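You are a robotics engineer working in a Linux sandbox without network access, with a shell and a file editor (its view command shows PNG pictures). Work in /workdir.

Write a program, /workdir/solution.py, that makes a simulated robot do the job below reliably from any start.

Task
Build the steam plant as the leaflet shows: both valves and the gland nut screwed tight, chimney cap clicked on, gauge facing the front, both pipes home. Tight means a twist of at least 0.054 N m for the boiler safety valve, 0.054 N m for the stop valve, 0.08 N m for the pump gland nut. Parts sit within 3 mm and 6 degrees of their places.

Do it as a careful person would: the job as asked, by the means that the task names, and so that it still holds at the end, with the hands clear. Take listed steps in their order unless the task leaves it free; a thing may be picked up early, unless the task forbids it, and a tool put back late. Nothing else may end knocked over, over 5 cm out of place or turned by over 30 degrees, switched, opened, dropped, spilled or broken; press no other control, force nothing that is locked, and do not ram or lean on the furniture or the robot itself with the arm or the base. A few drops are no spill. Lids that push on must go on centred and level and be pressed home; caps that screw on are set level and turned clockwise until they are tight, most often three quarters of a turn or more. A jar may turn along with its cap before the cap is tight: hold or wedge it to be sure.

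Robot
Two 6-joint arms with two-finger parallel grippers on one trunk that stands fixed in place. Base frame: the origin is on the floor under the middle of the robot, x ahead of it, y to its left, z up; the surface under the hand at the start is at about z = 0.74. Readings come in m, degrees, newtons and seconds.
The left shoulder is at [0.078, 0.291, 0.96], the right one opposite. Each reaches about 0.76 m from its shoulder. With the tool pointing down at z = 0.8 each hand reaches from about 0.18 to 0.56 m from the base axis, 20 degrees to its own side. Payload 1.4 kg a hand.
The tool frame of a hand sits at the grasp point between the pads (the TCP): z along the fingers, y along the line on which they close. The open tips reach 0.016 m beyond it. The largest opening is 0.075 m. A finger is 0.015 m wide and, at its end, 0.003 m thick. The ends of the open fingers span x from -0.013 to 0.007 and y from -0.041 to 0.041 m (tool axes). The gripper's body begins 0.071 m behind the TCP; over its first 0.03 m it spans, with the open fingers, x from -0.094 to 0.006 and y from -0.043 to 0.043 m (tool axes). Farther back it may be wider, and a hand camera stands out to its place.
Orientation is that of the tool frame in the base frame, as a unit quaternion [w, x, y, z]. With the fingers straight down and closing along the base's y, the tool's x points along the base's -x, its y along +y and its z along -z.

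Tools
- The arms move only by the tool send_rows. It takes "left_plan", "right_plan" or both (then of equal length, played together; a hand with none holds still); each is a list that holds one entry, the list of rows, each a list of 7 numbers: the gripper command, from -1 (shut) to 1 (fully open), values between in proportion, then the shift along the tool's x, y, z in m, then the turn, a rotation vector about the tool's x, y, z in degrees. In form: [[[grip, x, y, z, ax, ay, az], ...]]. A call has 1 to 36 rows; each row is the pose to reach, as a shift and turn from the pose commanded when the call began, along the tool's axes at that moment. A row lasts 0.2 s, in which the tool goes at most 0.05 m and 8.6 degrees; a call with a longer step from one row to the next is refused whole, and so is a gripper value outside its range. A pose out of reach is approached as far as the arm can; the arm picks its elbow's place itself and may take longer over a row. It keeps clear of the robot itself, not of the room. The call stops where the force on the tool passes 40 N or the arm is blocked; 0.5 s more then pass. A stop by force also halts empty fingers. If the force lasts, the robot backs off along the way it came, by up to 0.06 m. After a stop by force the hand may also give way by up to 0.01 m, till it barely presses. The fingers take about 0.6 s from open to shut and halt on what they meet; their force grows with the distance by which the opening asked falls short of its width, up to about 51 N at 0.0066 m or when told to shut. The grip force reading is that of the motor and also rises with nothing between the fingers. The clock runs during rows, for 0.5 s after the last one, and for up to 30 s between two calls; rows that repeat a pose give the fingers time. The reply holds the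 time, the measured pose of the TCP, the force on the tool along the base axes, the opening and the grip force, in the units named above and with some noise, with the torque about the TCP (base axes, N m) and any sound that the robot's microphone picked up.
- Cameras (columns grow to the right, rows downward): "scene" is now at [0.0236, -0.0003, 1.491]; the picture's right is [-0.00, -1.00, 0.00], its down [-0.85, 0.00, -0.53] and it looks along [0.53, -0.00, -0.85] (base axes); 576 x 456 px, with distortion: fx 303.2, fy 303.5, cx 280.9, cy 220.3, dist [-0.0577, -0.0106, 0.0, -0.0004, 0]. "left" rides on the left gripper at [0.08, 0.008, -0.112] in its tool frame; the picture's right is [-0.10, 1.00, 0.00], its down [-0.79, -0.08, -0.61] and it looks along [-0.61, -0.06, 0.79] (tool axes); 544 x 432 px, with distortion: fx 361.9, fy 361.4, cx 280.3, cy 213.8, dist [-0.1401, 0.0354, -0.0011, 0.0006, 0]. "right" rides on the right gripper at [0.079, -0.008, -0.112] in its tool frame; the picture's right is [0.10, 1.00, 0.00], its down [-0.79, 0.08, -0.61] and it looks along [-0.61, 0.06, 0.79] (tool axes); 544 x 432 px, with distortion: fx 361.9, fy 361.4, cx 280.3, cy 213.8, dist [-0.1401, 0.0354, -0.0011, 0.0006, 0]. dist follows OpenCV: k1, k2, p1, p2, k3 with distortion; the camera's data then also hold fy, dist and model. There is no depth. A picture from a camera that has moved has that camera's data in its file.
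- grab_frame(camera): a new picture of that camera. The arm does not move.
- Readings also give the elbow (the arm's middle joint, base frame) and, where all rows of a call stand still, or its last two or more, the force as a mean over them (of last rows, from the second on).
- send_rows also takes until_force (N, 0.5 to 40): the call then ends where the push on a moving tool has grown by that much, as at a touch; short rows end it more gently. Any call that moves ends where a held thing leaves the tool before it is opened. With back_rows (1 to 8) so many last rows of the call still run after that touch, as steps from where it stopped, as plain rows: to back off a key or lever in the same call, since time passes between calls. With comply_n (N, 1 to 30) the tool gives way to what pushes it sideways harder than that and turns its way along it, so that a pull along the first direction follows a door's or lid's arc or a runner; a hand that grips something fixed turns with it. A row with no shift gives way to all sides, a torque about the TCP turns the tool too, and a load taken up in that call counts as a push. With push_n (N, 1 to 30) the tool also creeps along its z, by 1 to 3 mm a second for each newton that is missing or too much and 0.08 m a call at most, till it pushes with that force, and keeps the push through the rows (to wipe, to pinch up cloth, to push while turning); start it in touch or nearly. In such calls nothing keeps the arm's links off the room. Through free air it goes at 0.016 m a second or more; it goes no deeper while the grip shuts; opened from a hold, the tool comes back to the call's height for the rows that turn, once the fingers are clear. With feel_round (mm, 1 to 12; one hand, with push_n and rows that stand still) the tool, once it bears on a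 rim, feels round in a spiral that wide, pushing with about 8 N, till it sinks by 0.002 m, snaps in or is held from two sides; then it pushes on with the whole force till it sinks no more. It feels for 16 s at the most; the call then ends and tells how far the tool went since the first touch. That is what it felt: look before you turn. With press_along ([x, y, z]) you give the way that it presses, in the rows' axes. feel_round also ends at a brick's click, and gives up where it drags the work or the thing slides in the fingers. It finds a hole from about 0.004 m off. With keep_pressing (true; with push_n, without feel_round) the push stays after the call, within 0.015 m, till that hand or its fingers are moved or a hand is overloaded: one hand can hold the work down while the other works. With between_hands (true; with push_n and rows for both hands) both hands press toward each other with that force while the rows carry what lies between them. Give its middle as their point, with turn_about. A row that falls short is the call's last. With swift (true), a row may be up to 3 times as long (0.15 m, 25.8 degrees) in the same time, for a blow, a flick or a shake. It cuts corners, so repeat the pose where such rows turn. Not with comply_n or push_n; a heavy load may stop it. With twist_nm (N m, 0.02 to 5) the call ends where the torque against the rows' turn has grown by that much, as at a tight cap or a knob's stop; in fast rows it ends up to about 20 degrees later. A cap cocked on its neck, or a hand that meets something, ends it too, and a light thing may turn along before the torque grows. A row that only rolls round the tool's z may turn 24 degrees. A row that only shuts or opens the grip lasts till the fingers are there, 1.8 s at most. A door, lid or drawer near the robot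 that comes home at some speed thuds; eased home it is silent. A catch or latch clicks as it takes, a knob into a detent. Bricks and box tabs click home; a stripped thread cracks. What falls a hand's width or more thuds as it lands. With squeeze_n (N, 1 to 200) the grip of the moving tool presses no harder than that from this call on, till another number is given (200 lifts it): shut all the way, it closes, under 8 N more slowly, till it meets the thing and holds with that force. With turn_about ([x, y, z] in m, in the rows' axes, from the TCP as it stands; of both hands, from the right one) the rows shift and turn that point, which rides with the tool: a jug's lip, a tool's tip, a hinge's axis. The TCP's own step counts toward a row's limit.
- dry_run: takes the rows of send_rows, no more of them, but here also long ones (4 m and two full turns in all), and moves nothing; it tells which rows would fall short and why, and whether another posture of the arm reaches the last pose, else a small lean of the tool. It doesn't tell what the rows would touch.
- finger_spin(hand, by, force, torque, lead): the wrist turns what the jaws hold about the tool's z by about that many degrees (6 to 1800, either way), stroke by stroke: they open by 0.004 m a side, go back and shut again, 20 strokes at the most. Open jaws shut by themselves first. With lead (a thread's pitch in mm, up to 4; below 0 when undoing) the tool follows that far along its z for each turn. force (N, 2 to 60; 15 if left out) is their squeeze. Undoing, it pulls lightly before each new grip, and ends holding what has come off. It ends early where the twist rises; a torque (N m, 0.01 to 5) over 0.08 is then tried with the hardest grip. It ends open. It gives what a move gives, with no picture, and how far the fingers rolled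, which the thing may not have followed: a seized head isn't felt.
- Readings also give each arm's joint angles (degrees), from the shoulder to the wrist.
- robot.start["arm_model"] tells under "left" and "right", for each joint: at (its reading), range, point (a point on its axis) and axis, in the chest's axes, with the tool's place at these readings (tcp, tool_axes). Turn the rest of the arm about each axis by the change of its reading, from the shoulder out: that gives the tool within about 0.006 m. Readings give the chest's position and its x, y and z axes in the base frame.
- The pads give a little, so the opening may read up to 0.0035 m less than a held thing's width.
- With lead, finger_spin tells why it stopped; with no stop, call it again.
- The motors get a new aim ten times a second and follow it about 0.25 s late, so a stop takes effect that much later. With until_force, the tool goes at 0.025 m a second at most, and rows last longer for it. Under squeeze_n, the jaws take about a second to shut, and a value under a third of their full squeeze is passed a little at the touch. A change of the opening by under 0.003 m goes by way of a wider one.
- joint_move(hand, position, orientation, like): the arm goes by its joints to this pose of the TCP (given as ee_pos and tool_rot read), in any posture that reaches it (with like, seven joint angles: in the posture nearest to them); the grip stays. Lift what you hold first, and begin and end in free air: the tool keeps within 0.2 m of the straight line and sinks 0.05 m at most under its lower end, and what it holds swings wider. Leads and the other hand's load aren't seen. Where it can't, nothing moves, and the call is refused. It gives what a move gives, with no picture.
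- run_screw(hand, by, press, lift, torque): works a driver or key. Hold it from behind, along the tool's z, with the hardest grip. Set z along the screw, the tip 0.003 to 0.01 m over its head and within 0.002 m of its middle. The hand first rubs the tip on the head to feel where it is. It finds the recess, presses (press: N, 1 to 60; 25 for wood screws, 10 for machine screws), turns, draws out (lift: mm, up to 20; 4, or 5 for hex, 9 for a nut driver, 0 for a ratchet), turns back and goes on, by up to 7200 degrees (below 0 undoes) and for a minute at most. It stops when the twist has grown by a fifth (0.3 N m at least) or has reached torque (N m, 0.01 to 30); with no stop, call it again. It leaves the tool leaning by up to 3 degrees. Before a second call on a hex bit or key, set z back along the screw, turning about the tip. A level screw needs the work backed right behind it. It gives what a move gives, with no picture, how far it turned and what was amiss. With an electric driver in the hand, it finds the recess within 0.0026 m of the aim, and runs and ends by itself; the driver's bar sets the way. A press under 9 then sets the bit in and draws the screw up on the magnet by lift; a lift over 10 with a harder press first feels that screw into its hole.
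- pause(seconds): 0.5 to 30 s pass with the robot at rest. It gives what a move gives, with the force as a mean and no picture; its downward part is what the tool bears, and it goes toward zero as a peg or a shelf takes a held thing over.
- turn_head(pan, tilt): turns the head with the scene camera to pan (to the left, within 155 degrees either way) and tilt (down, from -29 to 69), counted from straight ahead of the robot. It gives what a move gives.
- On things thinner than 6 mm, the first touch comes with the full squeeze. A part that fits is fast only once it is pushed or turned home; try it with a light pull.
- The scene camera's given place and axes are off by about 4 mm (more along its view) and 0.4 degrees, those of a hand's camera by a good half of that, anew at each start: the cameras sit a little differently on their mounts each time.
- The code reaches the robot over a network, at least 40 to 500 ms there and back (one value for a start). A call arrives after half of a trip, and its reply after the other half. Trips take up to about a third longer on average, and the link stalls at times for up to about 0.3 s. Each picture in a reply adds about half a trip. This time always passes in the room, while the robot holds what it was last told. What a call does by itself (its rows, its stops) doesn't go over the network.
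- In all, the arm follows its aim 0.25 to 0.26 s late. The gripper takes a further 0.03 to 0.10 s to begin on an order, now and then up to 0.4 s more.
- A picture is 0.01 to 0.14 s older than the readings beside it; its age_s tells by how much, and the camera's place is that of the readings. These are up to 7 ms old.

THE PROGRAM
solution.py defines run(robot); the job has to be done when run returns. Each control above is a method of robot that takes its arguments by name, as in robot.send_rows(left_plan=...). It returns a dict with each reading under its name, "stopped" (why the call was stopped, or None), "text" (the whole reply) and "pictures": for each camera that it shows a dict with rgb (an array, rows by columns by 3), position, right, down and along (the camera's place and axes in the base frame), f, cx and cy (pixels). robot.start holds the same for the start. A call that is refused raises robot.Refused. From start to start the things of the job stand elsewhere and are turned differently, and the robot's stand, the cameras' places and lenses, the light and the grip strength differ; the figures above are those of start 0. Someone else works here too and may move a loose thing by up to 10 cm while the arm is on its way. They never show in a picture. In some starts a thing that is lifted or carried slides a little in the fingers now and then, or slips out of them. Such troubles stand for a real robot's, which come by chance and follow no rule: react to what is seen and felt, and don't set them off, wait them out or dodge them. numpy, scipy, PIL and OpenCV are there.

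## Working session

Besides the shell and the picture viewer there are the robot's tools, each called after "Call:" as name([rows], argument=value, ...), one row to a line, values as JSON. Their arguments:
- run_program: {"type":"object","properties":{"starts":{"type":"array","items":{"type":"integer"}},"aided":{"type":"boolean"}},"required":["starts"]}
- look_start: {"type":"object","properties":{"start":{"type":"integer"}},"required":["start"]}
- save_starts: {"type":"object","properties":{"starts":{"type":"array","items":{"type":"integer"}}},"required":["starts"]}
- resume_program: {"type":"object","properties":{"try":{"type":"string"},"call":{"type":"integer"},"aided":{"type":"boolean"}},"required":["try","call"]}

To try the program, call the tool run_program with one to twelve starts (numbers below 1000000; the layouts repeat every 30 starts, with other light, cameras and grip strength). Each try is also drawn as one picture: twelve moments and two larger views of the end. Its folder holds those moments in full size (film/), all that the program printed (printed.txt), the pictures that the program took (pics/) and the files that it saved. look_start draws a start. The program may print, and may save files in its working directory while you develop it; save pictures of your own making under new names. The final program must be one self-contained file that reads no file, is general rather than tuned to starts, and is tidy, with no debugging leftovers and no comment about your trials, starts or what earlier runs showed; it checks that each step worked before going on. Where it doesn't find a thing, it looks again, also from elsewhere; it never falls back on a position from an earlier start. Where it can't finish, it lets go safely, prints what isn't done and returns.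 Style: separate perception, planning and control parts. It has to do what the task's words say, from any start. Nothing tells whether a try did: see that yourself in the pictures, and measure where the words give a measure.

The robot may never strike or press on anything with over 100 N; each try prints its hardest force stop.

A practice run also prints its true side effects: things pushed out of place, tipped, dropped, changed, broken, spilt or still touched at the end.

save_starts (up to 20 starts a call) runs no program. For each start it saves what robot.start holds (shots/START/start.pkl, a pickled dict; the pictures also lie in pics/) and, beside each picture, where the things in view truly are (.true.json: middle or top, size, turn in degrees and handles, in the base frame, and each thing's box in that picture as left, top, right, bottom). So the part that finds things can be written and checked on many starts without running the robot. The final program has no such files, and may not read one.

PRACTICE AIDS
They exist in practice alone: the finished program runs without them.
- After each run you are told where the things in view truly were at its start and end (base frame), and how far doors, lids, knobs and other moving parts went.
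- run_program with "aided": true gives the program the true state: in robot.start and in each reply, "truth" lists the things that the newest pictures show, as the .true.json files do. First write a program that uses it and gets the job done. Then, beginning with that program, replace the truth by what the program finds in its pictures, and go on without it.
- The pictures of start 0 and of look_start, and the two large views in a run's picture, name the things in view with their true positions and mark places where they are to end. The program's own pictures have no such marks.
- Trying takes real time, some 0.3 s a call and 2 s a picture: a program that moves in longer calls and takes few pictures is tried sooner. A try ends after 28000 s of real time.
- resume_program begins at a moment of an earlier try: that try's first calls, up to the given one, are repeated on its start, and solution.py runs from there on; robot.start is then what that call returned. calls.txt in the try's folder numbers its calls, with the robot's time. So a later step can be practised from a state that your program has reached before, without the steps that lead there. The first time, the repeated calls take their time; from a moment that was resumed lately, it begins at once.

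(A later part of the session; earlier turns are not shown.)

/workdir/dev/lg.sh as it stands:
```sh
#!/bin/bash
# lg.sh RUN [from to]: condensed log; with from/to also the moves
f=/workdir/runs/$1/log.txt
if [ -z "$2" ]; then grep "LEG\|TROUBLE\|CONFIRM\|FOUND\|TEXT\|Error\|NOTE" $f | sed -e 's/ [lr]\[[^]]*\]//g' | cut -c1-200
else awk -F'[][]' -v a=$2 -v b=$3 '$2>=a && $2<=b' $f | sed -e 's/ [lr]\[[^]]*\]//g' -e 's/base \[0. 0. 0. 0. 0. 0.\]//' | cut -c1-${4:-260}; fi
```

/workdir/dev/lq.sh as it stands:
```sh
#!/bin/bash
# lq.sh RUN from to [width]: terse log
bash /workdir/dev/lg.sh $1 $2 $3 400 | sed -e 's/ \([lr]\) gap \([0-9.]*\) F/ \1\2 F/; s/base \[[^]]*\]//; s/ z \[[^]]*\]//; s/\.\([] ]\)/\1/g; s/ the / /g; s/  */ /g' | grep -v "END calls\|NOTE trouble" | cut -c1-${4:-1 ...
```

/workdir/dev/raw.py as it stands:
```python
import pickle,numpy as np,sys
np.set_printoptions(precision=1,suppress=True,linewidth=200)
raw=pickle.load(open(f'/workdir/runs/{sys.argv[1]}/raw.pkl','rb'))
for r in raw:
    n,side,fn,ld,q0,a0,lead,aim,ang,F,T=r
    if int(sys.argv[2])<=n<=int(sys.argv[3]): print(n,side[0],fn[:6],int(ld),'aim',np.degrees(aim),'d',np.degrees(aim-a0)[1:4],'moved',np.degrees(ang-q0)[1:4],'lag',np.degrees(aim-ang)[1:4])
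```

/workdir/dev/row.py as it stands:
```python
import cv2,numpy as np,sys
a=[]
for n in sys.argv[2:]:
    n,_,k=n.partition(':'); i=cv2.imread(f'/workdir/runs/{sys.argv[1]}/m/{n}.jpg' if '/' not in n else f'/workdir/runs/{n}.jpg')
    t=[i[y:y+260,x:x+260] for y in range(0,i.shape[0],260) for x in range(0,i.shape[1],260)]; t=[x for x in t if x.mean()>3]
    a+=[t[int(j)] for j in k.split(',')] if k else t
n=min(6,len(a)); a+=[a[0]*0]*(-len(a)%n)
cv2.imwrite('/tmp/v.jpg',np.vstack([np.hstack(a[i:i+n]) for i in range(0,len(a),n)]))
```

View /workdir/runs/029_start97/film.png

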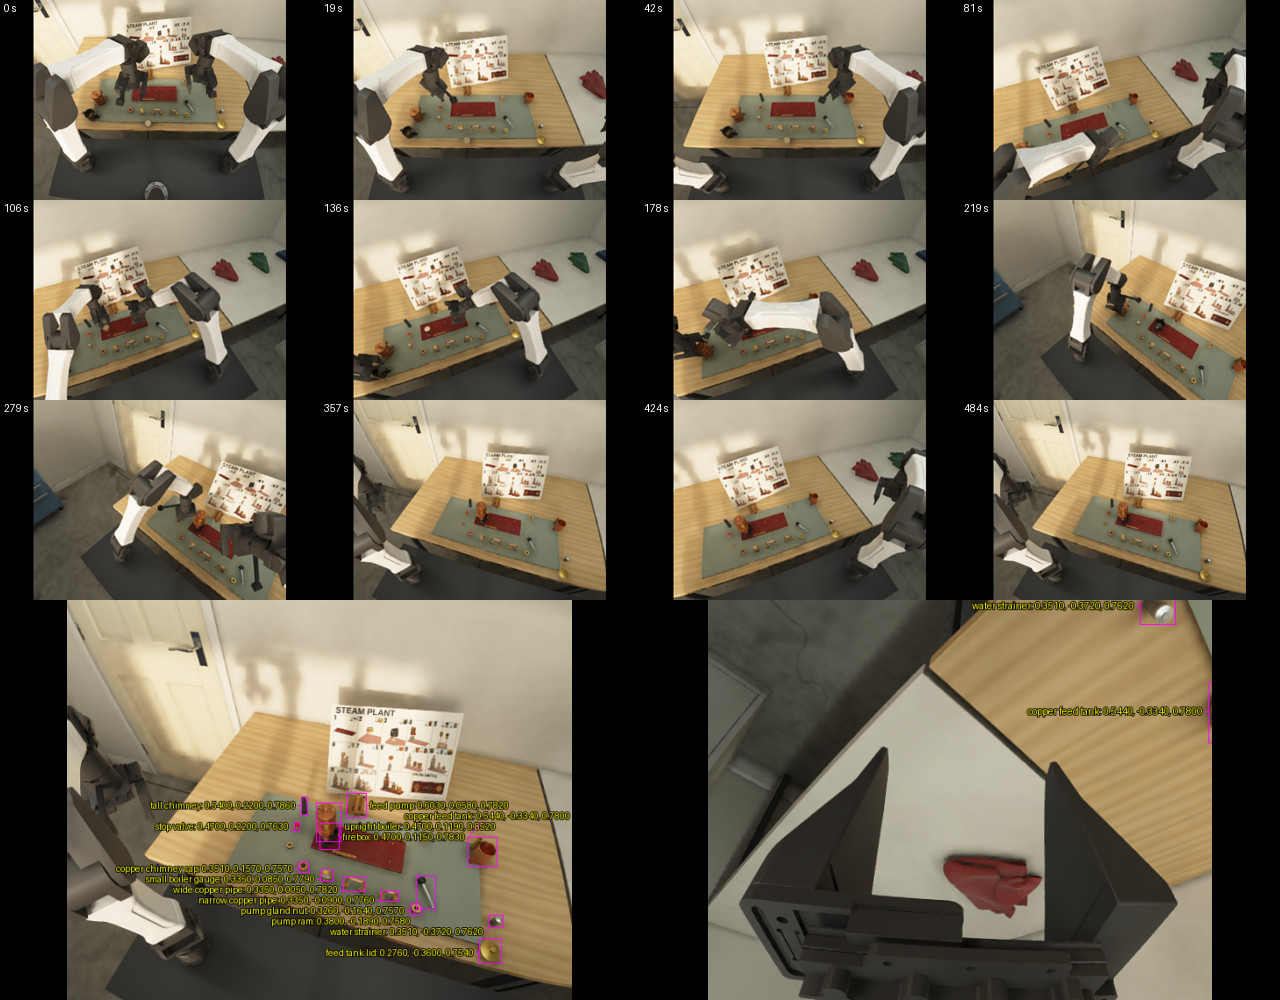

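```bash
cd /workdir; grep "=== LEG\|TROUBLE\|FOUND\|CONFIRM" runs/029_start112/log.txt | tail -32 | cut -c1-170 | sed 's/ z \[.*//'; bash dev/lq.sh 029_start112 560 632 120 | grep -v "^\[[0-9]*\] [12] "; python3 dev/raw.py 029_start112 612 632
```

```text
[626] === LEG gland nut right final pick 40@35 put 40@61 width 23 
[745] CONFIRM gland nut True q 0.81 base q [0.8, 0.69] [0. 0.2 -0. -0.8 0.4 0.] TRUE [0.569, 0.058, 0.831] yaw -157.0 tilt 0
[745] === LEG lid right final pick 33@8 put 30@31 width 14 
[747] TROUBLE the lid is not where it was TRUE [0.361, -0.218, 0.754] yaw 152.0 tilt 3
[759] FOUND lid [363.38 -217.12 755.04] q 0.85 TRUE [0.361, -0.218, 0.754] yaw 152.0 tilt 3
[759] === LEG lid right final pick 32@38 put 30@31 width 14 
[789] CONFIRM lid True q 0.66 base q [0.77, 0.63] [0. -0.1 -0.3 0.1 1.1 -0.] TRUE [0.569, -0.029, 0.821] yaw 143.0 tilt 0
[789] === LEG ram right final pick 34@118 put 50@30 width 22 
[804] TROUBLE in send the ram has left the jaws 
[804] TROUBLE the ram has left the jaws TRUE [0.474, -0.029, 0.758] yaw 36.0 tilt 85
[821] FOUND ram [474.11 -26.88 757.01] q 0.96 TRUE [0.474, -0.029, 0.758] yaw 36.0 tilt 85
[851] === LEG ram right final pick 13@121 put 70@60 width 22 
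[879] CONFIRM ram False q 0.18 base q [0.18, 0.25] [1. -0.1 -1.6 0.7 3.4 -0.] TRUE [0.577, 0.09, 0.802] yaw -158.0 tilt 43
[883] CONFIRM ram False q 0.16 base q [0.18, 0.25, 0.24, 0.28] [0.6 -1.9 -1.9 -0.6 3.7 0.] TRUE [0.577, 0.09, 0.802] yaw -158.0 tilt 43
[883] TROUBLE the ram is not on its seat TRUE [0.577, 0.09, 0.802] yaw -158.0 tilt 43
[899] CONFIRM ram False q 0.22 base q [0.26, 0.35] [0.7 -4.6 3.3 -2. -5.9 -0.] TRUE [0.577, 0.09, 0.802] yaw -158.0 tilt 43
[935] TROUBLE in find_again the ram is nowhere to be seen 
[969] TROUBLE in find_again the ram is nowhere to be seen 
[999] TROUBLE in find_again the ram is nowhere to be seen 
[1007] CONFIRM firebox True q 0.73 base q [0.81, 0.88, 0.86, 0.86] [0.4 -0.1 -0.3 0.1 -0.3 -0.8] TRUE [0.57, 0.164, 0.783] yaw -91.0 tilt 0
[1007] CONFIRM boiler True q 0.75 base q [0.7, 0.74, 0.7, 0.61] [0.4 -0.5 0.3 -0.2 -0. -1.2] TRUE [0.569, 0.156, 0.852] yaw -91.0 tilt 0
[1007] CONFIRM safety valve True q 0.71 base q [0.64, 0.77, 0.71, 0.55] [-0.2 -0.1 -0.1 -1.1 1.2 -0.] TRUE [0.57, 0.184, 0.909] yaw -153.0 tilt 0
[1007] CONFIRM stop valve True q 0.69 base q [0.64, 0.77, 0.71, 0.55] [0.3 -0.5 0.4 -1.3 -0.2 -0.] TRUE [0.569, 0.145, 0.908] yaw -97.0 tilt 0
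[1007] CONFIRM gauge True q 0.71 base q [0.64, 0.77, 0.71, 0.55] [-1.6 -0.2 -0.1 0.3 1.6 -1.9] TRUE [0.532, 0.165, 0.897] yaw -91.0 tilt 0
[1007] CONFIRM chimney True q 0.83 base q [0.64, 0.77, 0.71, 0.55] [-0.7 -0.2 -0.4 0.1 0.8 -0.] TRUE [0.569, 0.165, 0.927] yaw -98.0 tilt 0
[1007] CONFIRM cap False q 0.67 base q [0.74, 0.89, 0.0, 0.6] [0. -0.4 -0.6 -4.1 -0.6 0.] TRUE [0.569, 0.165, 0.964] yaw -94.0 tilt 0
[1012] CONFIRM cap True q 0.70 base q [0.74, 0.89, 0.0, 0.6, 0.88, 0.93] [0.2 -0.1 -0.7 -1.3 -0.7 -0.] TRUE [0.569, 0.165, 0.964] yaw -94.0 tilt 0
[1012] CONFIRM tank True q 0.69 base q [0.81, 0.88, 0.86, 0.86] [0.4 -0.4 -0.4 -0.2 -0.1 -0.1] TRUE [0.569, -0.022, 0.788] yaw -90.0 tilt 0
[1012] CONFIRM pump False q 0.52 base q [0.83, 0.89, 0.87, 0.88] [1.3 -0.2 3.1 6.6 0.7 -4.] TRUE [0.564, 0.058, 0.797] yaw 87.0 tilt 9
[1016] CONFIRM pump False q 0.70 base q [0.83, 0.89, 0.87, 0.88, 0.82, 0.83] [1.2 -0. 4.1 9.1 -0.2 -2.9] TRUE [0.564, 0.058, 0.797] yaw 87.0 tilt 9
[1016] CONFIRM gland nut True q 0.83 base q [0.73, 0.7, 0.7, 0.77] [0. 0.1 0.1 -0.5 -0.5 0.] TRUE [0.558, 0.058, 0.834] yaw -159.0 tilt 9
[1016] CONFIRM lid True q 0.70 base q [0.59, 0.73, 0.53, 0.64] [0.1 -0.3 -0.4 0.3 0.6 0.] TRUE [0.569, -0.029, 0.821] yaw 143.0 tilt 0
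[563] 3 l23.0 F[-0 0 2] off[-0.5 -0.1 6.5] rot[-0.1 0.2 -0.1] 
[564] 20 l23.0 F[2 -2 4] off[-1.2 0.4 6.5] rot[0.2 0.2 0.3] 
[566] measure gland nut q 0.75 in hand [-0.1 0 -0.1] [0.1 0.6 -0.1] [0.64, 0.68] l23.0 F[2 -2 4] off[-1.1 2.4 7] rot[-0.
[567] 20 l23.0 F[1 -1 3] off[0.3 -1.8 3.4] rot[0.2 0.5 0.5] 
[569] measure gland nut q 0.77 in hand [0 0 -0] [0 0.2 -0] [0.64, 0.63] l23.0 F[1 -1 3] off[-0.1 -0.3 3.1] rot[-0.5 0.5 
[571] 11 l23.5 F[-2 0 -0] off[-3 2.2 2.5] rot[-0.2 1.5 -79.1] 
[571] stroke 80 gap 3.00 torque [-0.11 -0.02 0.07] lag [0.01 0.53 0.62 -0.26 -0.69 -0.5] 
[574] 12 l35.5 F[-4 4 -1] off[-3.6 4.5 -0.9] rot[-0.1 1.5 0.1] 
[578] 11 l23.5 F[-2 1 -1] off[-2 3.6 2] rot[0.3 0.6 -79.2] 
[578] stroke 80 gap 2.78 torque [0.02 -0.07 0.03] lag [-0.07 0.41 -0.71 -0.03 -0.66 -0.35] 
[581] 12 l35.5 F[-5 3 -1] off[-4.5 1.3 -1.3] rot[0.4 0.6 -0.1] 
[588] 11 l23.5 F[2 -0 -0] off[-2.7 2.2 2.2] rot[0.5 0.6 -79.4] 
[588] stroke 80 gap 2.56 torque [-0.02 0.03 0.04] lag [0.18 0.53 -0.8 -0 -0.91 -0.37] 
[591] 12 l35.5 F[-2 1 -1] off[-3.5 2.6 -2.9] rot[0.2 0.9 -0.1] 
[596] 11 l23.5 F[2 -0 -1] off[-3 1.8 2.1] rot[0.2 0.6 -79.4] 
[596] stroke 80 gap 2.33 torque [-0.07 0.02 0.07] lag [0.13 0.48 -0.68 -0.14 -0.6 -0.36] 
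[599] 12 l35.5 F[-4 3 -0] off[-2.8 2.6 -1.8] rot[0.4 0.7 -0.1] 
[604] 11 l23.5 F[-7 2 -2] off[-3.2 1.6 1.1] rot[0.2 0.7 -79.3] 
[604] stroke 80 gap 2.11 torque [-0.06 -0.03 0] lag [0.15 0.34 -0.59 -0.2 -0.61 -0.44] 
[607] 12 l35.5 F[-6 5 -0] off[-0.5 0.5 -0.2] rot[-0.2 0.1 0] 
[614] 11 l23.5 F[2 -1 -1] off[-2.4 3.5 1.4] rot[0.2 0.5 -79.2] 
[614] stroke 80 gap 1.89 torque [-0.01 0 0.08] lag [-0.08 0.63 -1.05 0.19 -0.56 -0.41] 
[617] 12 l35.5 F[-7 5 -0] off[-2.6 0.7 3.4] rot[0.1 -0 -0.2] 
[622] TROUBLE jaws do not get back to gland nut TRUE [0.57, 0.058, 0.833] yaw 89.0 tilt 0 
[625] 3 l35.5 F[2 0 0] tcp-part[-10.8 -8.6 32.5] 
[626] 3 l35.5 F[-4 3 -2] tcp-part[-37.7 -23.2 85.8] 
[626] === LEG gland nut right final pick 40@35 put 40@61 width 23 
[627] 18 l35.5 F[1 1 2] 
[628] 8 r35.0 F[4 0 0] tcp-part[-29.1 -51.8 63] 
[629] sight gland nut q 0.85 moved [-0.2 0.1 -1.2]
[630] 3 r35.0 F[-5 -4 -1] tcp-part[-9.7 -17 23.7] 
[631] sight gland nut q 0.87 moved [0 -0.1 0.1]
612 l settle 1 aim [-30.5  61.7 -47.9 -33.8  23.8  54.2] d [ 0.   0.4 -0.2] moved [ 0.1 -0.1 -0.1] lag [ 0.3  0.  -0.1]
613 l grip 1 aim [-30.5  61.7 -47.9 -33.8  23.8  54.2] d [0. 0. 0.] moved [0.5 0.  0.2] lag [-0.2  0.  -0.3]
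614 l bear 1 aim [-23.5  50.  -24.2 -57.7 -14.7 -26.4] d [-11.8  23.7 -23.9] moved [-12.6  24.8 -24.4] lag [ 0.6 -1.1  0.2]
615 l relax 1 aim [-23.4  49.3 -23.2 -57.9 -14.1 -26. ] d [-0.6  1.1 -0.2] moved [-0.  0. -0.] lag [ 0. -0.  0.]
616 l grip 1 aim [-23.4  49.3 -23.2 -57.9 -14.1 -26. ] d [0. 0. 0.] moved [ 0.   0.3 -0.2] lag [-0.  -0.3  0.2]
617 l follow 1 aim [-30.6  62.  -48.  -33.4  23.9  54.2] d [ 12.7 -24.8  24.5] moved [ 11.2 -22.9  23.6] lag [ 1.4 -2.3  1.1]
618 l settle 1 aim [-30.5  62.  -47.8 -34.6  23.9  54.2] d [ 0.   0.2 -1.2] moved [ 0.7 -1.2 -0.3] lag [ 0.7 -0.9  0.2]
619 l settle 1 aim [-30.5  61.9 -48.  -34.1  23.9  54.2] d [-0.1 -0.2  0.5] moved [0.1 0.1 0.1] lag [ 0.5 -1.1  0.6]
620 l settle 1 aim [-30.6  61.8 -48.3 -33.7  24.1  54.2] d [-0.1 -0.3  0.5] moved [-0.   0.1  0.1] lag [ 0.4 -1.5  0.9]
621 l settle 1 aim [-30.6  61.6 -48.5 -33.3  24.1  54.2] d [-0.1 -0.3  0.3] moved [-0.1  0.1  0.2] lag [ 0.4 -1.8  1. ]
622 l settle 1 aim [-30.6  61.6 -48.8 -33.2  24.1  54.2] d [-0.1 -0.2  0.1] moved [-0.2 -1.2  0.6] lag [ 0.5 -0.9  0.5]
623 l relax 1 aim [-30.5  61.1 -47.9 -33.7  23.8  54. ] d [-0.5  0.9 -0.5] moved [ 0.  -0.1  0. ] lag [-0.   0.1 -0. ]
624 l grip 0 aim [-30.5  61.1 -47.9 -33.7  23.8  54. ] d [0. 0. 0.] moved [ 0.  0. -0.] lag [-0.   0.1 -0. ]
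625 l follow 0 aim [-32.1  58.1 -49.4 -29.1  24.5  55.8] d [-2.9 -1.5  4.7] moved [-3.3 -0.1  3.6] lag [ 0.3 -1.3  1.1]
626 l follow 0 aim [-35.1  55.5 -56.2 -18.3  25.2  58.9] d [-2.7 -6.8 10.8] moved [-3.1 -6.5 10.8] lag [ 0.7 -1.6  1. ]
627 l follow 0 aim [ 53.9  -3.5   6.6 -17.6  -2.8  -6.8] d [-59.   62.8   0.7] moved [-57.9  60.7   2. ] lag [-0.4  0.5 -0.3]
628 r follow 0 aim [ 27.8  42.4 -22.2 -58.2  22.3  25. ] d [-10.7  29.3 -39.5] moved [-11.2  30.9 -40.2] lag [-0.2  0.3 -0.4]
630 r follow 0 aim [ 30.3  54.2 -33.3 -58.8  20.3  22.9] d [ 11.7 -11.2  -0.6] moved [ 10.7 -10.   -1.4] lag [ 0.8 -0.8  0.4]
632 r follow 0 aim [ 30.7  56.1 -34.8 -59.4  20.4  22.6] d [ 1.9 -1.5 -0.6] moved [ 2.1 -1.7 -0.2] lag [ 0.6 -0.7  0. ]
```

```bash
cd /workdir; bash dev/lq.sh 029_start112 851 880 200; python3 dev/row.py 029_start112 883_ram:0,1,2,3,4,5,6,7,8,9,10,11
```

```text
[851] NOTE found {} missing [] 
[851] === LEG ram right final pick 13@121 put 70@60 width 22 
[852] 15 r34.0 F[-4 -1 -2] tcp-part[11.8 -16.5 87.3] 
[853] sight ram q 1.01 moved [-0.8 0.3 2.6]
[854] 3 r34.0 F[4 1 0] tcp-part[2.5 -5 29] 
[855] sight ram q 0.82 moved [-0.2 0.2 1.3]
[856] 2 r34.0 F[-0 0 0] tcp-part[1.2 -3.7 18.9] 
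[857] 2 r34.0 F[5 1 -0] tcp-part[0.2 -2.4 6.1] 
[858] 2 r34.0 F[1 0 2] tcp-part[0.4 -0.9 -0.5] 
[859] 1 r22.0 F[2 0 1] tcp-part[-0.1 -0.6 -1.5] 
[860] 3 r22.0 F[-1 -0 -1] off[-119 -52.7 -21.6] rot[-1.7 95.7 -94.6] 
[861] 15 l75.0 F[-2 1 -2] 
[862] 30 r22.0 F[2 0 0] off[-0.6 -1.8 64.6] rot[-0.1 0.6 -0.5] 
[864] measure ram q 0.73 in hand [-3.2 -0.2 3.2] [0.3 3 -0.3] [0.0, 0.69] r22.0 F[2 0 0] off[0.9 -3.1 65.5] rot[-3 1.9 -0.9] TRUE [0.571, 0.058, 0.896] yaw -177.0 tilt 3
[865] 3 r22.0 F[0 -0 1] off[-2.1 -0.2 56.8] rot[-0.6 0.2 0.4] 
[866] 2 r22.0 F[3 2 -1] off[-1.7 0.3 52.9] rot[-0.2 0.1 0.2] 
[867] 2 r22.0 F[-1 1 -0] off[0.5 0.4 53.9] rot[0 -0.1 0.1] 
[868] 3 r22.0 F[-1 -0 1] off[-1.6 -0 49.7] rot[-0.2 0.3 0.2] 
[869] 20 r22.0 F[1 0 2] off[-3.6 1.1 49.1] rot[0.2 0.8 0.9] 
[870] 26 r22.0 F[0 2 2] off[0 -2 -6.8] rot[-0.7 -0.1 -0.5] 
[871] 2 r22.0 F[-2 0 -0] off[0.7 -1.8 -5.4] rot[-0.6 -0.3 -0.5] 
[873] measure ram q 0.64 in hand [0.2 -0 -0] [0.2 -1.5 -1.3] [0.12, 0.27] r22.0 F[-2 0 -0] off[2.6 2.3 -4.2] rot[0.6 -2.4 0] TRUE [0.571, 0.063, 0.827] yaw -177.0 tilt 7
[874] 2 r22.0 F[-2 -1 0] off[2.9 2.4 -4.1] rot[0.5 -2.5 -0.1] 
[875] 1 r34.0 F[0 0 -0] tcp-part[-1.9 -2.4 -0.7] 
[876] 3 r34.0 F[1 0 -0] tcp-part[-16.2 -27.7 7.3] 
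[877] 3 r34.0 F[2 -0 -2] tcp-part[-46.4 -77.3 24] 
[879] CONFIRM ram False q 0.18 base q [0.18, 0.25] [1 -0.1 -1.6 0.7 3.4 -0] TRUE [0.577, 0.09, 0.802] yaw -158.0 tilt 43
[880] 8 l75.0 F[0 0 1] 
```

View /tmp/v.jpg

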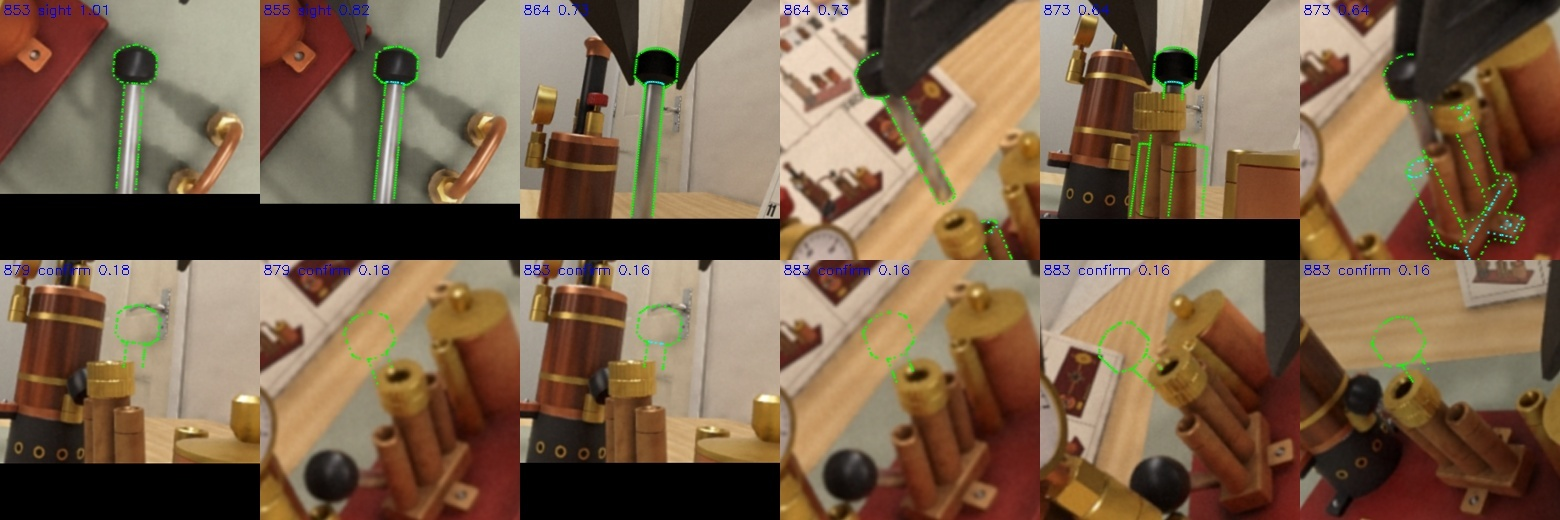

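```bash
cd /workdir; grep "=== LEG\|TROUBLE\|FOUND\|CONFIRM" runs/029_start93/log.txt | awk -F'[][]' '$2>640 && $2<1125' | cut -c1-170 | sed 's/ z \[.*//'; bash dev/lq.sh 029_start93 705 768 170 | grep -v "^\[[0-9]*\] [123] "
```

```text
[648] CONFIRM gland nut True q 0.81 base q [0.72, 0.78] [-0.2 0.2 0. -0.4 0.2 -0.] TRUE [0.519, -0.041, 0.831] yaw -60.0 tilt 0
[648] === LEG lid right final pick 10@-13 put 10@62 width 14 
[679] CONFIRM lid True q 0.75 base q [0.75, 0.69] [-0.5 -0.2 0.4 -0.9 -0.1 0.] TRUE [0.519, -0.127, 0.821] yaw -144.0 tilt 0
[679] === LEG ram right final pick 13@-67 put 70@45 width 22 
[764] TROUBLE the ram does not go in TRUE [0.518, -0.04, 0.882] yaw 124.0 tilt 1
[765] === LEG ram right final pick 63@45 put 63@14 width 22 
[807] TROUBLE the ram does not go in TRUE [0.521, -0.042, 0.882] yaw 95.0 tilt 1
[808] === LEG ram right final pick 62@14 put 62@-16 width 22 
[852] TROUBLE the ram does not go in TRUE [0.52, -0.043, 0.882] yaw 64.0 tilt 0
[853] === LEG ram right final pick 63@-16 put 63@74 width 22 
[898] TROUBLE the ram does not go in TRUE [0.518, -0.047, 0.83] yaw 153.0 tilt 1
[899] === LEG ram right final pick 66@73 put 66@104 width 22 
[917] CONFIRM ram True q 0.69 base q [0.5, 0.38] [-0.9 -0.1 -0.9 -1.2 0.3 0.] TRUE [0.518, -0.048, 0.83] yaw -176.0 tilt 0
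[917] === LEG wide pipe left final pick 18@-34 put 18@-34 width 6 
[947] CONFIRM wide pipe True q 0.78 base q [0.82, 0.91] [0. 0. -0.6 -0.1 -0.9 0.2] TRUE [0.519, 0.003, 0.84] yaw -89.0 tilt 0
[947] === LEG narrow pipe right final pick 10@-90 put 10@90 width 6 
[1013] TROUBLE the narrow pipe has shifted in the jaws TRUE [0.53, -0.074, 0.854] yaw 94.0 tilt 10
[1013] === LEG narrow pipe right final pick 13@53 put 8@54 width 6 
[1033] TROUBLE the narrow pipe has shifted in the jaws TRUE [0.526, -0.079, 0.852] yaw 92.0 tilt 10
[1034] === LEG narrow pipe right final pick 5@36 put 4@-68 width 6 
[1046] TROUBLE the narrow pipe has shifted in the jaws TRUE [0.525, -0.082, 0.841] yaw 92.0 tilt 21
[1047] === LEG narrow pipe right final pick 9@-82 put 27@87 width 6 
[1107] TROUBLE the narrow pipe does not go in TRUE [0.519, -0.079, 0.844] yaw -91.0 tilt 1
[1108] === LEG narrow pipe right [0.38 -0.14 0.75] pick 27@87 put 27@88 width 6 
[705] 4 r22.1 F[-0 1 -2] off[-4.1 -3 61.8] rot[-0.4 1.8 -0.1] 
[709] 20 r22.1 F[1 1 -0] off[-6 -3.6 38.9] rot[-1.1 1.7 0.2] 
[711] measure ram q 0.72 in hand [0 -0 0] [0 -0.8 0.1] [0.0, 0.66] r22.1 F[1 1 -0] off[-4.8 -3.7 38.9] rot[-0.4 1.2 0] TRUE [0.515, -0.044, 0.869] yaw 123.0 tilt 1
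[712] 4 r22.1 F[2 0 -4] off[-11.1 -10 43.2] rot[-1.8 3.1 -0.5] 
[717] 20 r22.1 F[-1 -1 2] off[-2.5 0.9 51] rot[0.2 0.4 0.7] 
[719] measure ram q 0.70 in hand [-0.2 0 0.9] [0 -2.6 -0.1] [0.0, 0.77] r22.1 F[-1 -1 2] off[-0.7 4.4 51.9] rot[1.8 -2 0.9] TRUE [0.518, -0.038, 0.882] yaw 124.0 tilt 5
[725] 20 r22.1 F[1 1 -1] off[-6.9 -4.2 36.8] rot[-1 2 0.1] 
[727] measure ram q 0.71 in hand [0.9 -0 -0.7] [0 -1.8 0.1] [0.86, 0.66] r22.1 F[1 1 -1] off[-4.1 -4.3 34.8] rot[0.6 1.3 0.1] TRUE [0.515, -0.045, 0.866] yaw 123.0 tilt 1
[728] 4 r22.1 F[1 1 -4] off[-10.6 -10.5 43.7] rot[-0.9 3.2 -0.4] 
[734] 20 r22.1 F[2 2 0] off[-12.1 0.7 35.6] rot[-0.3 2.7 1.1] 
[736] measure ram q 0.72 in hand [0.3 0 0.3] [0 -2.5 -0] [0.0, 0.64] r22.1 F[2 2 0] off[-13 6.5 35.3] rot[1.4 0.7 1.5] TRUE [0.508, -0.034, 0.867] yaw 125.0 tilt 3
[737] 4 r22.1 F[-0 1 -2] off[-10.7 9.1 62.8] rot[2.1 -0.2 1.7] 
[741] 20 r22.1 F[1 -1 0] off[-7.1 -11.8 33.1] rot[-1.8 2.4 -0.9] 
[743] measure ram q 0.74 in hand [0.8 -0 -0.3] [0 -2.4 0.1] [0.26, 0.64] r22.1 F[1 -1 0] off[-2.7 -13 33.8] rot[-0.5 0.6 -1.3] TRUE [0.517, -0.054, 0.864] yaw 122.0 tilt 
[744] 4 r22.1 F[-0 -0 -1] off[-0.7 -14 58.7] rot[-0.7 0 -1.4] 
[748] 20 r22.1 F[1 1 0] off[-10.2 0.1 40.4] rot[-0.3 2.4 0.5] 
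[750] measure ram q 0.71 in hand [-0.2 0 0.3] [-0 0.2 0] [0.0, 0.54] r22.1 F[1 1 0] off[-11.9 2.5 40.9] rot[-0.4 2.4 0.9] TRUE [0.51, -0.038, 0.871] yaw 124.0 tilt 2
[755] 20 r22.1 F[2 0 -2] off[-9.9 -7.2 36.2] rot[-1.6 2.6 -0.1] 
[757] measure ram q 0.72 in hand [0.4 -0 -0.2] [0 -1 0.1] [0.28, 0.52] r22.1 F[2 0 -2] off[-8.4 -8.3 36.2] rot[-1.1 1.8 -0.5] TRUE [0.513, -0.049, 0.866] yaw 123.0 tilt 2
[762] 20 r22.1 F[0 0 2] off[-1.5 0.6 51.1] rot[0.1 0.2 0.7] 
[764] measure ram q 0.75 in hand [-0.4 0 0.5] [-0.1 0.2 0.1] [0.0, 0.65] r22.1 F[0 0 2] off[-1.3 1.9 52.6] rot[0.3 0.7 0.9] TRUE [0.518, -0.04, 0.882] yaw 124.0 tilt 1
[764] TROUBLE ram does not go in TRUE [0.518, -0.04, 0.882] yaw 124.0 tilt 1 
[765] 4 r22.1 F[-0 0 -1] off[0.1 2.9 67.3] rot[0.5 0.3 1] 
[765] === LEG ram right final pick 63@45 put 63@14 width 22 
[766] 8 l74.4 F[4 -2 1] 
[767] 8 r22.1 F[2 1 1] off[-1.4 -0.4 63.9] rot[-0.3 0.4 0.5] 
```

```bash
cd /workdir; ls; wc -l src/*.py; ls runs | tail -15
```

```text
dev
pics
runs
shots
solution.py
src
start0
   129 src/00_geometry.py
   184 src/10_shape.py
   194 src/12_parts.py
    33 src/14_hand_shape.py
   143 src/16_kinds.py
   291 src/20_fit.py
    76 src/24_colour.py
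   244 src/26_scene.py
   240 src/28_search.py
   156 src/30_arm.py
   183 src/32_space.py
   274 src/34_route.py
    65 src/36_sight.py
   272 src/40_hand.py
   269 src/42_pilot.py
   347 src/44_skills.py
   145 src/50_job.py
  3245 total
028_start28
028_start6
028_start8
029_start100
029_start101
029_start102
029_start112
029_start118
029_start90
029_start93
029_start94
029_start95
029_start97
029_start98
029_start99
```

```bash
cd /workdir; cat src/40_hand.py
```

```text
# =============================================================================
# Control: one arm
# =============================================================================

ROW_SHIFT, ROW_TURN, MOST_ROWS = 45 * MM, 8 * DEG, 36
STIFFNESS = np.array([80.0, 80, 80, 10, 10, 10])
FRICTION = np.array([0.17, 0.45, 0.3, 0.23, 0.23, 0.23]) * DEG
NIMBLENESS = np.array([0.1, 0.01, 0.5, 1, 1, 0])
THINNEST = 3.4 * MM
POSE_SCATTER = np.diag(np.r_[np.full(3, 0.6 * MM), np.full(3, 0.15 * DEG)] ** 2)


class Trouble(Exception):
    """A step did not go as planned."""


class Blocked(Trouble):
    """An arm did not get where it was sent."""


class Lost(Trouble):
    """A part is not where it was thought to be."""


class Dropped(Lost):
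    """A part has fallen from the jaws."""


class Unseen(Trouble):
    """The pictures do not show how a part lies in the jaws."""


def differ(one, other, distance, angle):
    twist = twist_between(one, other)
    return np.linalg.norm(twist[:3]) > distance or np.linalg.norm(twist[3:]) > angle


def straight(start, goal, step=5 * MM):
    """Poses along a straight line, without the first."""
    twist = twist_between(start, goal)
    count = int(max(np.linalg.norm(twist[:3]) / step, np.linalg.norm(twist[3:]) / (4 * DEG))) + 1
    return np.array([start @ twist_to_pose(twist * (i + 1) / count) for i in range(count)])


class Hand:
    """Moves one arm and keeps track of its aim, its true pose and its load."""

    def __init__(self, rig, side):
        self.rig, self.side = rig, side
        self.model = ArmModel(side, rig.robot.start)
        self.optics = rig.robot.start["pictures"][side]
        self.frame = Frame(np.eye(4))
        self.correction = np.eye(4)
        self.load, self.load_width = None, 0.0
        self.asked, self.astray = WIDEST, False
        self.read(rig.robot.start)
        self.aim, self.lead, self.lead_samples = self.angles, np.zeros(6), 0

    def read(self, reply):
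        self.angles, self.readings = self.model.read_angles(reply), reply[self.side + "_joint angles"]
        self.opening, self.twist = reply[self.side + "_finger_gap"], reply[self.side + "_torque"][2]
        self.frame.local = self.correction @ self.model.tool(self.angles)

    @property
    def pose(self):
        return self.frame.local

    def solve(self, poses):
        return self.model.solve(inverse(self.correction) @ poses)

    def anchor(self, view):
        """Takes the tool's pose from a picture that its camera has just taken."""
        self.frame.local = view.tool.world
        self.correction = self.pose @ inverse(self.model.tool(self.angles))

    def bodies(self):
        return arm_bodies(self.model, self.angles, self.opening)

    def cloud(self, opening=None):
        """Points on the gripper and its load, in the tool frame."""
        points = gripper_cloud(self.model, max(self.opening, opening or 0))
        if self.load:
            points = np.vstack([points, carry(self.load.local, thinned(self.load.shape.skin, 5 * MM))])
        return points

    def send(self, aims, opening=None, **options):
        """Plays motor angles as rows, with further rows between those that lie too far apart."""
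        self.asked = self.asked if opening is None else float(np.clip(opening, 0, WIDEST))
        aims = np.vstack([self.aim, aims])
        counts = np.int32(self.row_shares(aims) / 1.05) + 1
        aims = np.vstack([np.linspace(a, b, count + 1)[1:] for a, b, count in zip(aims, aims[1:], counts)])
        for first in range(0, len(aims), MOST_ROWS):
            batch = aims[first:first + MOST_ROWS]
            origin = forward(self.model.base, self.aim)[0]
            rows = [[2 * self.asked / WIDEST - 1,
                     *(twist_between(origin, tool) / [1, 1, 1, DEG, DEG, DEG]).tolist()]
                    for tool in forward(self.model.base, batch)[0]]
            reply = self.rig.call("send_rows", **{self.side + "_plan": [rows]}, **options)
            self.aim = batch[-1]
            stop = reply["stopped"] or "leant on" in reply["text"] and "it leant on something"
            if stop or "out of reach" in reply["text"]:
                self.reset_aim()
            self.check_hold("left the tool" in reply["text"])
            if stop or abs(self.aim - batch[-1]).max() > 3 * DEG:
                raise Blocked(f"the {self.side} arm fell short: {stop or 'out of reach'}")

    def check_hold(self, has_left=False):
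        if self.is_laden and (has_left or self.is_empty):
            body, self.load, self.lead = self.load, None, np.zeros(6)
            body.local, body.parent = body.world, None
            raise Dropped(f"the {body.name} has left the jaws")

    def lags(self, distance, angle):
        return differ(*self.model.tool(np.array([self.aim - self.lead, self.angles])), distance, angle)

    def reset_aim(self):
        """Aims the arm at where it is: rows count from the last aim, which a stop leaves unknown."""
        self.aim, self.astray = self.angles, True
        tool = forward(self.model.base, self.aim)[0]
        with contextlib.suppress(Trouble):
            self.rig.call("joint_move", hand=self.side, position=tool[:3, 3].tolist(), like=self.readings,
                          orientation=np.roll(Rotation.from_matrix(tool[:3, :3]).as_quat(), 1).tolist())
            self.astray = False

    def row_shares(self, path):
        """What share of the longest row each step of a path takes."""
        tools = forward(self.model.base, path)[0]
        shifts = np.linalg.norm(np.diff(tools[:, :3, 3], axis=0), axis=1)
        turns = np.arccos(np.clip(((tools[1:, :3, :3] * tools[:-1, :3, :3]).sum((1, 2)) - 1) / 2, -1, 1))
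        return np.maximum(shifts / ROW_SHIFT, turns / ROW_TURN)

    def paced(self, path, pace):
        """Rows along a path of motor angles, eased in and out, at a share of the top speed."""
        fine = fine_path(np.vstack([self.aim, path]), 2 * DEG)
        cost = np.r_[0, np.cumsum(self.row_shares(fine) + 1e-9)] / pace
        speeds = np.ones(int(cost[-1] + 2))
        speeds[[0, -1]] = 0.5
        marks = np.cumsum(speeds) * cost[-1] / speeds.sum()
        return np.transpose([np.interp(marks, cost, joint) for joint in fine.T])

    def follow(self, path, pace, opening=None):
        """Goes along motor angles through free air, aiming ahead by what load and friction hold back."""
        path = np.vstack([self.angles, path])
        drag = FRICTION * np.tanh((path[-1] - path[max(len(path) - 5, 0)]) / (0.3 * DEG))
        aims = np.clip(path[1:] + self.lead + drag, self.model.low - [0, 0, 6 * DEG, 0, 0, 0], self.model.high - DEG)
        self.send(self.paced(aims, pace), opening)
        if not self.is_laden and self.lags(5.5 * MM, 2 * DEG):
            self.send([self.aim] * 2)
        if self.lags(*np.array([7 * MM, 3 * DEG]) * (5 if self.load else 1)):
            self.reset_aim()
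        elif self.is_laden:
            self.lead_samples = min(self.lead_samples + 1, 4)
            self.lead = self.lead + (self.aim - self.angles - drag - self.lead) / self.lead_samples

    def travel(self, path, pace=1.0, opening=None):
        if self.astray:
            self.reset_aim()
        self.correction, self.lead_samples = np.eye(4), 0
        self.follow(path, pace, opening)

    def reaches(self, goal):
        return self.model.leeway(self.solve(goal)) > -DEG

    def head_for(self, goal, pace=0.4):
        """Goes straight toward a pose, as far as the arm can."""
        path = self.solve(straight(self.pose, goal))
        leeways = self.model.leeway(path)
        self.follow(path[np.cumsum(leeways < min(leeways[0], 0) - 6 * DEG) == 0], pace)

    def move(self, goal, pace=0.4):
        if not self.reaches(goal):
            raise Trouble(f"the {self.side} arm does not reach")
        self.head_for(goal, pace)

    def settle(self, goal, within, point=(0, 0, 0), tries=4):
        """Nudges the joints of least friction till a point that rides with the tool is near its goal.

        Returns how far off it stays."""
        gain, last = 1.0, np.zeros(3)
        for attempt in range(tries + 1):
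            miss = carry(goal, point) - carry(self.pose, point)
            if np.linalg.norm(miss * [1, 1, 0.7]) < within or attempt == tries:
                return np.linalg.norm(miss)
            gain, last = gain * (0.7 if miss @ last < 0 else 1), miss
            levers = self.levers(point)
            step = NIMBLENESS * (levers @ np.linalg.solve(levers.T * NIMBLENESS @ levers + 1e-4 * np.eye(3), miss))
            strain = (self.aim - self.angles - self.lead).clip(-FRICTION, FRICTION)
            slack = (np.sign(step) * FRICTION - strain) * np.tanh(abs(step) / (0.1 * DEG))
            self.send([self.aim + gain * (step.clip(-1.5 * DEG, 1.5 * DEG) + 0.8 * slack)] * 2)

    def bear(self, poses, forces, point):
        """Goes through poses, one a row, with a point of the tool bearing down."""
        self.send(self.solve(poses) + self.lead + np.outer(forces, self.levers(point) @ -UP / STIFFNESS))

    def relax(self):
        """Takes all force off the tool."""
        self.lead, self.lead_samples = np.zeros(6), 0
        self.send(self.paced([self.angles], 0.5))

    def grip(self, opening, squeeze=200):
        self.send([self.aim], opening, squeeze_n=squeeze)

    @property
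    def is_empty(self):
        return self.opening < THINNEST

    @property
    def is_laden(self):
        return self.load is not None and self.asked == 0

    def holds(self, width):
        return not self.is_empty and -5 * MM < self.opening - width < 2.5 * MM

    def levers(self, point):
        """How a point that rides with the tool moves as each joint turns."""
        tool, places, axes = forward(self.model.base, self.angles)
        return cross(axes, carry(tool, point) - places[:-1])

    def look(self):
        """A picture from the hand's camera, placed by the readings."""
        picture = self.rig.call("grab_frame", camera=self.side)["pictures"][self.side]
        return self.view_of(picture)

    def view_of(self, picture):
        place, jacobian, spread = self.model.expect(lambda error: self.model.camera(self.angles, error))
        view = View(picture, place).loosen(np.linalg.inv(spread + POSE_SCATTER))
        view.learn = lambda *outcome: self.model.learn(jacobian, *outcome)
        view.tool = Frame(inverse(self.model.camera_mount()), view)
        view.screens = gripper_bodies(view.tool, self.opening) + self.rig.other(self).bodies()
        return view

    def find_mount(self):
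        """Measures how the camera sits on the gripper, from the outline of the open fingers."""
        tool = Frame(np.eye(4))
        mount, jacobian, before = self.model.expect(self.model.camera_mount)
        view = View(self.optics, mount, tool).loosen(np.linalg.inv(before))
        bodies = gripper_bodies(tool, self.opening)
        pairs = [(view, body) for body in bodies if body.name == "finger"]
        _, (after,) = fit(pairs, [view], bodies, (8, 5, 3, 2, 1, 0.7))
        self.model.learn(jacobian, before, twist_between(mount, view.local), after)


class Rig:
    """The link to the robot."""

    def __init__(self, robot):
        self.robot = robot
        self.hands = [Hand(self, side) for side in ("left", "right")]
        self.clicks = 0

    def other(self, hand):
        return self.hands[hand is self.hands[0]]

    def call(self, name, **arguments):
        try:
            reply = getattr(self.robot, name)(**arguments)
        except self.robot.Refused as refusal:
            raise Trouble(f"{name} was refused: {refusal}") from refusal
        if "left_ee_pos" in reply:
            self.clicks += any(sound in reply["text"].partition("heard:")[2] for sound in ("snap", "click"))
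            for hand in self.hands:
                hand.read(reply)
        return reply

    def overview(self, pan, tilt):
        """A picture from the head camera."""
        self.call("turn_head", pan=pan, tilt=tilt)
        picture = self.call("grab_frame", camera="scene")["pictures"]["scene"]
        view = View(picture, camera_pose(picture)).loosen(information(5 * MM, 0.5 * DEG))
        view.screens = [body for hand in self.hands for body in hand.bodies()]
        return view
```

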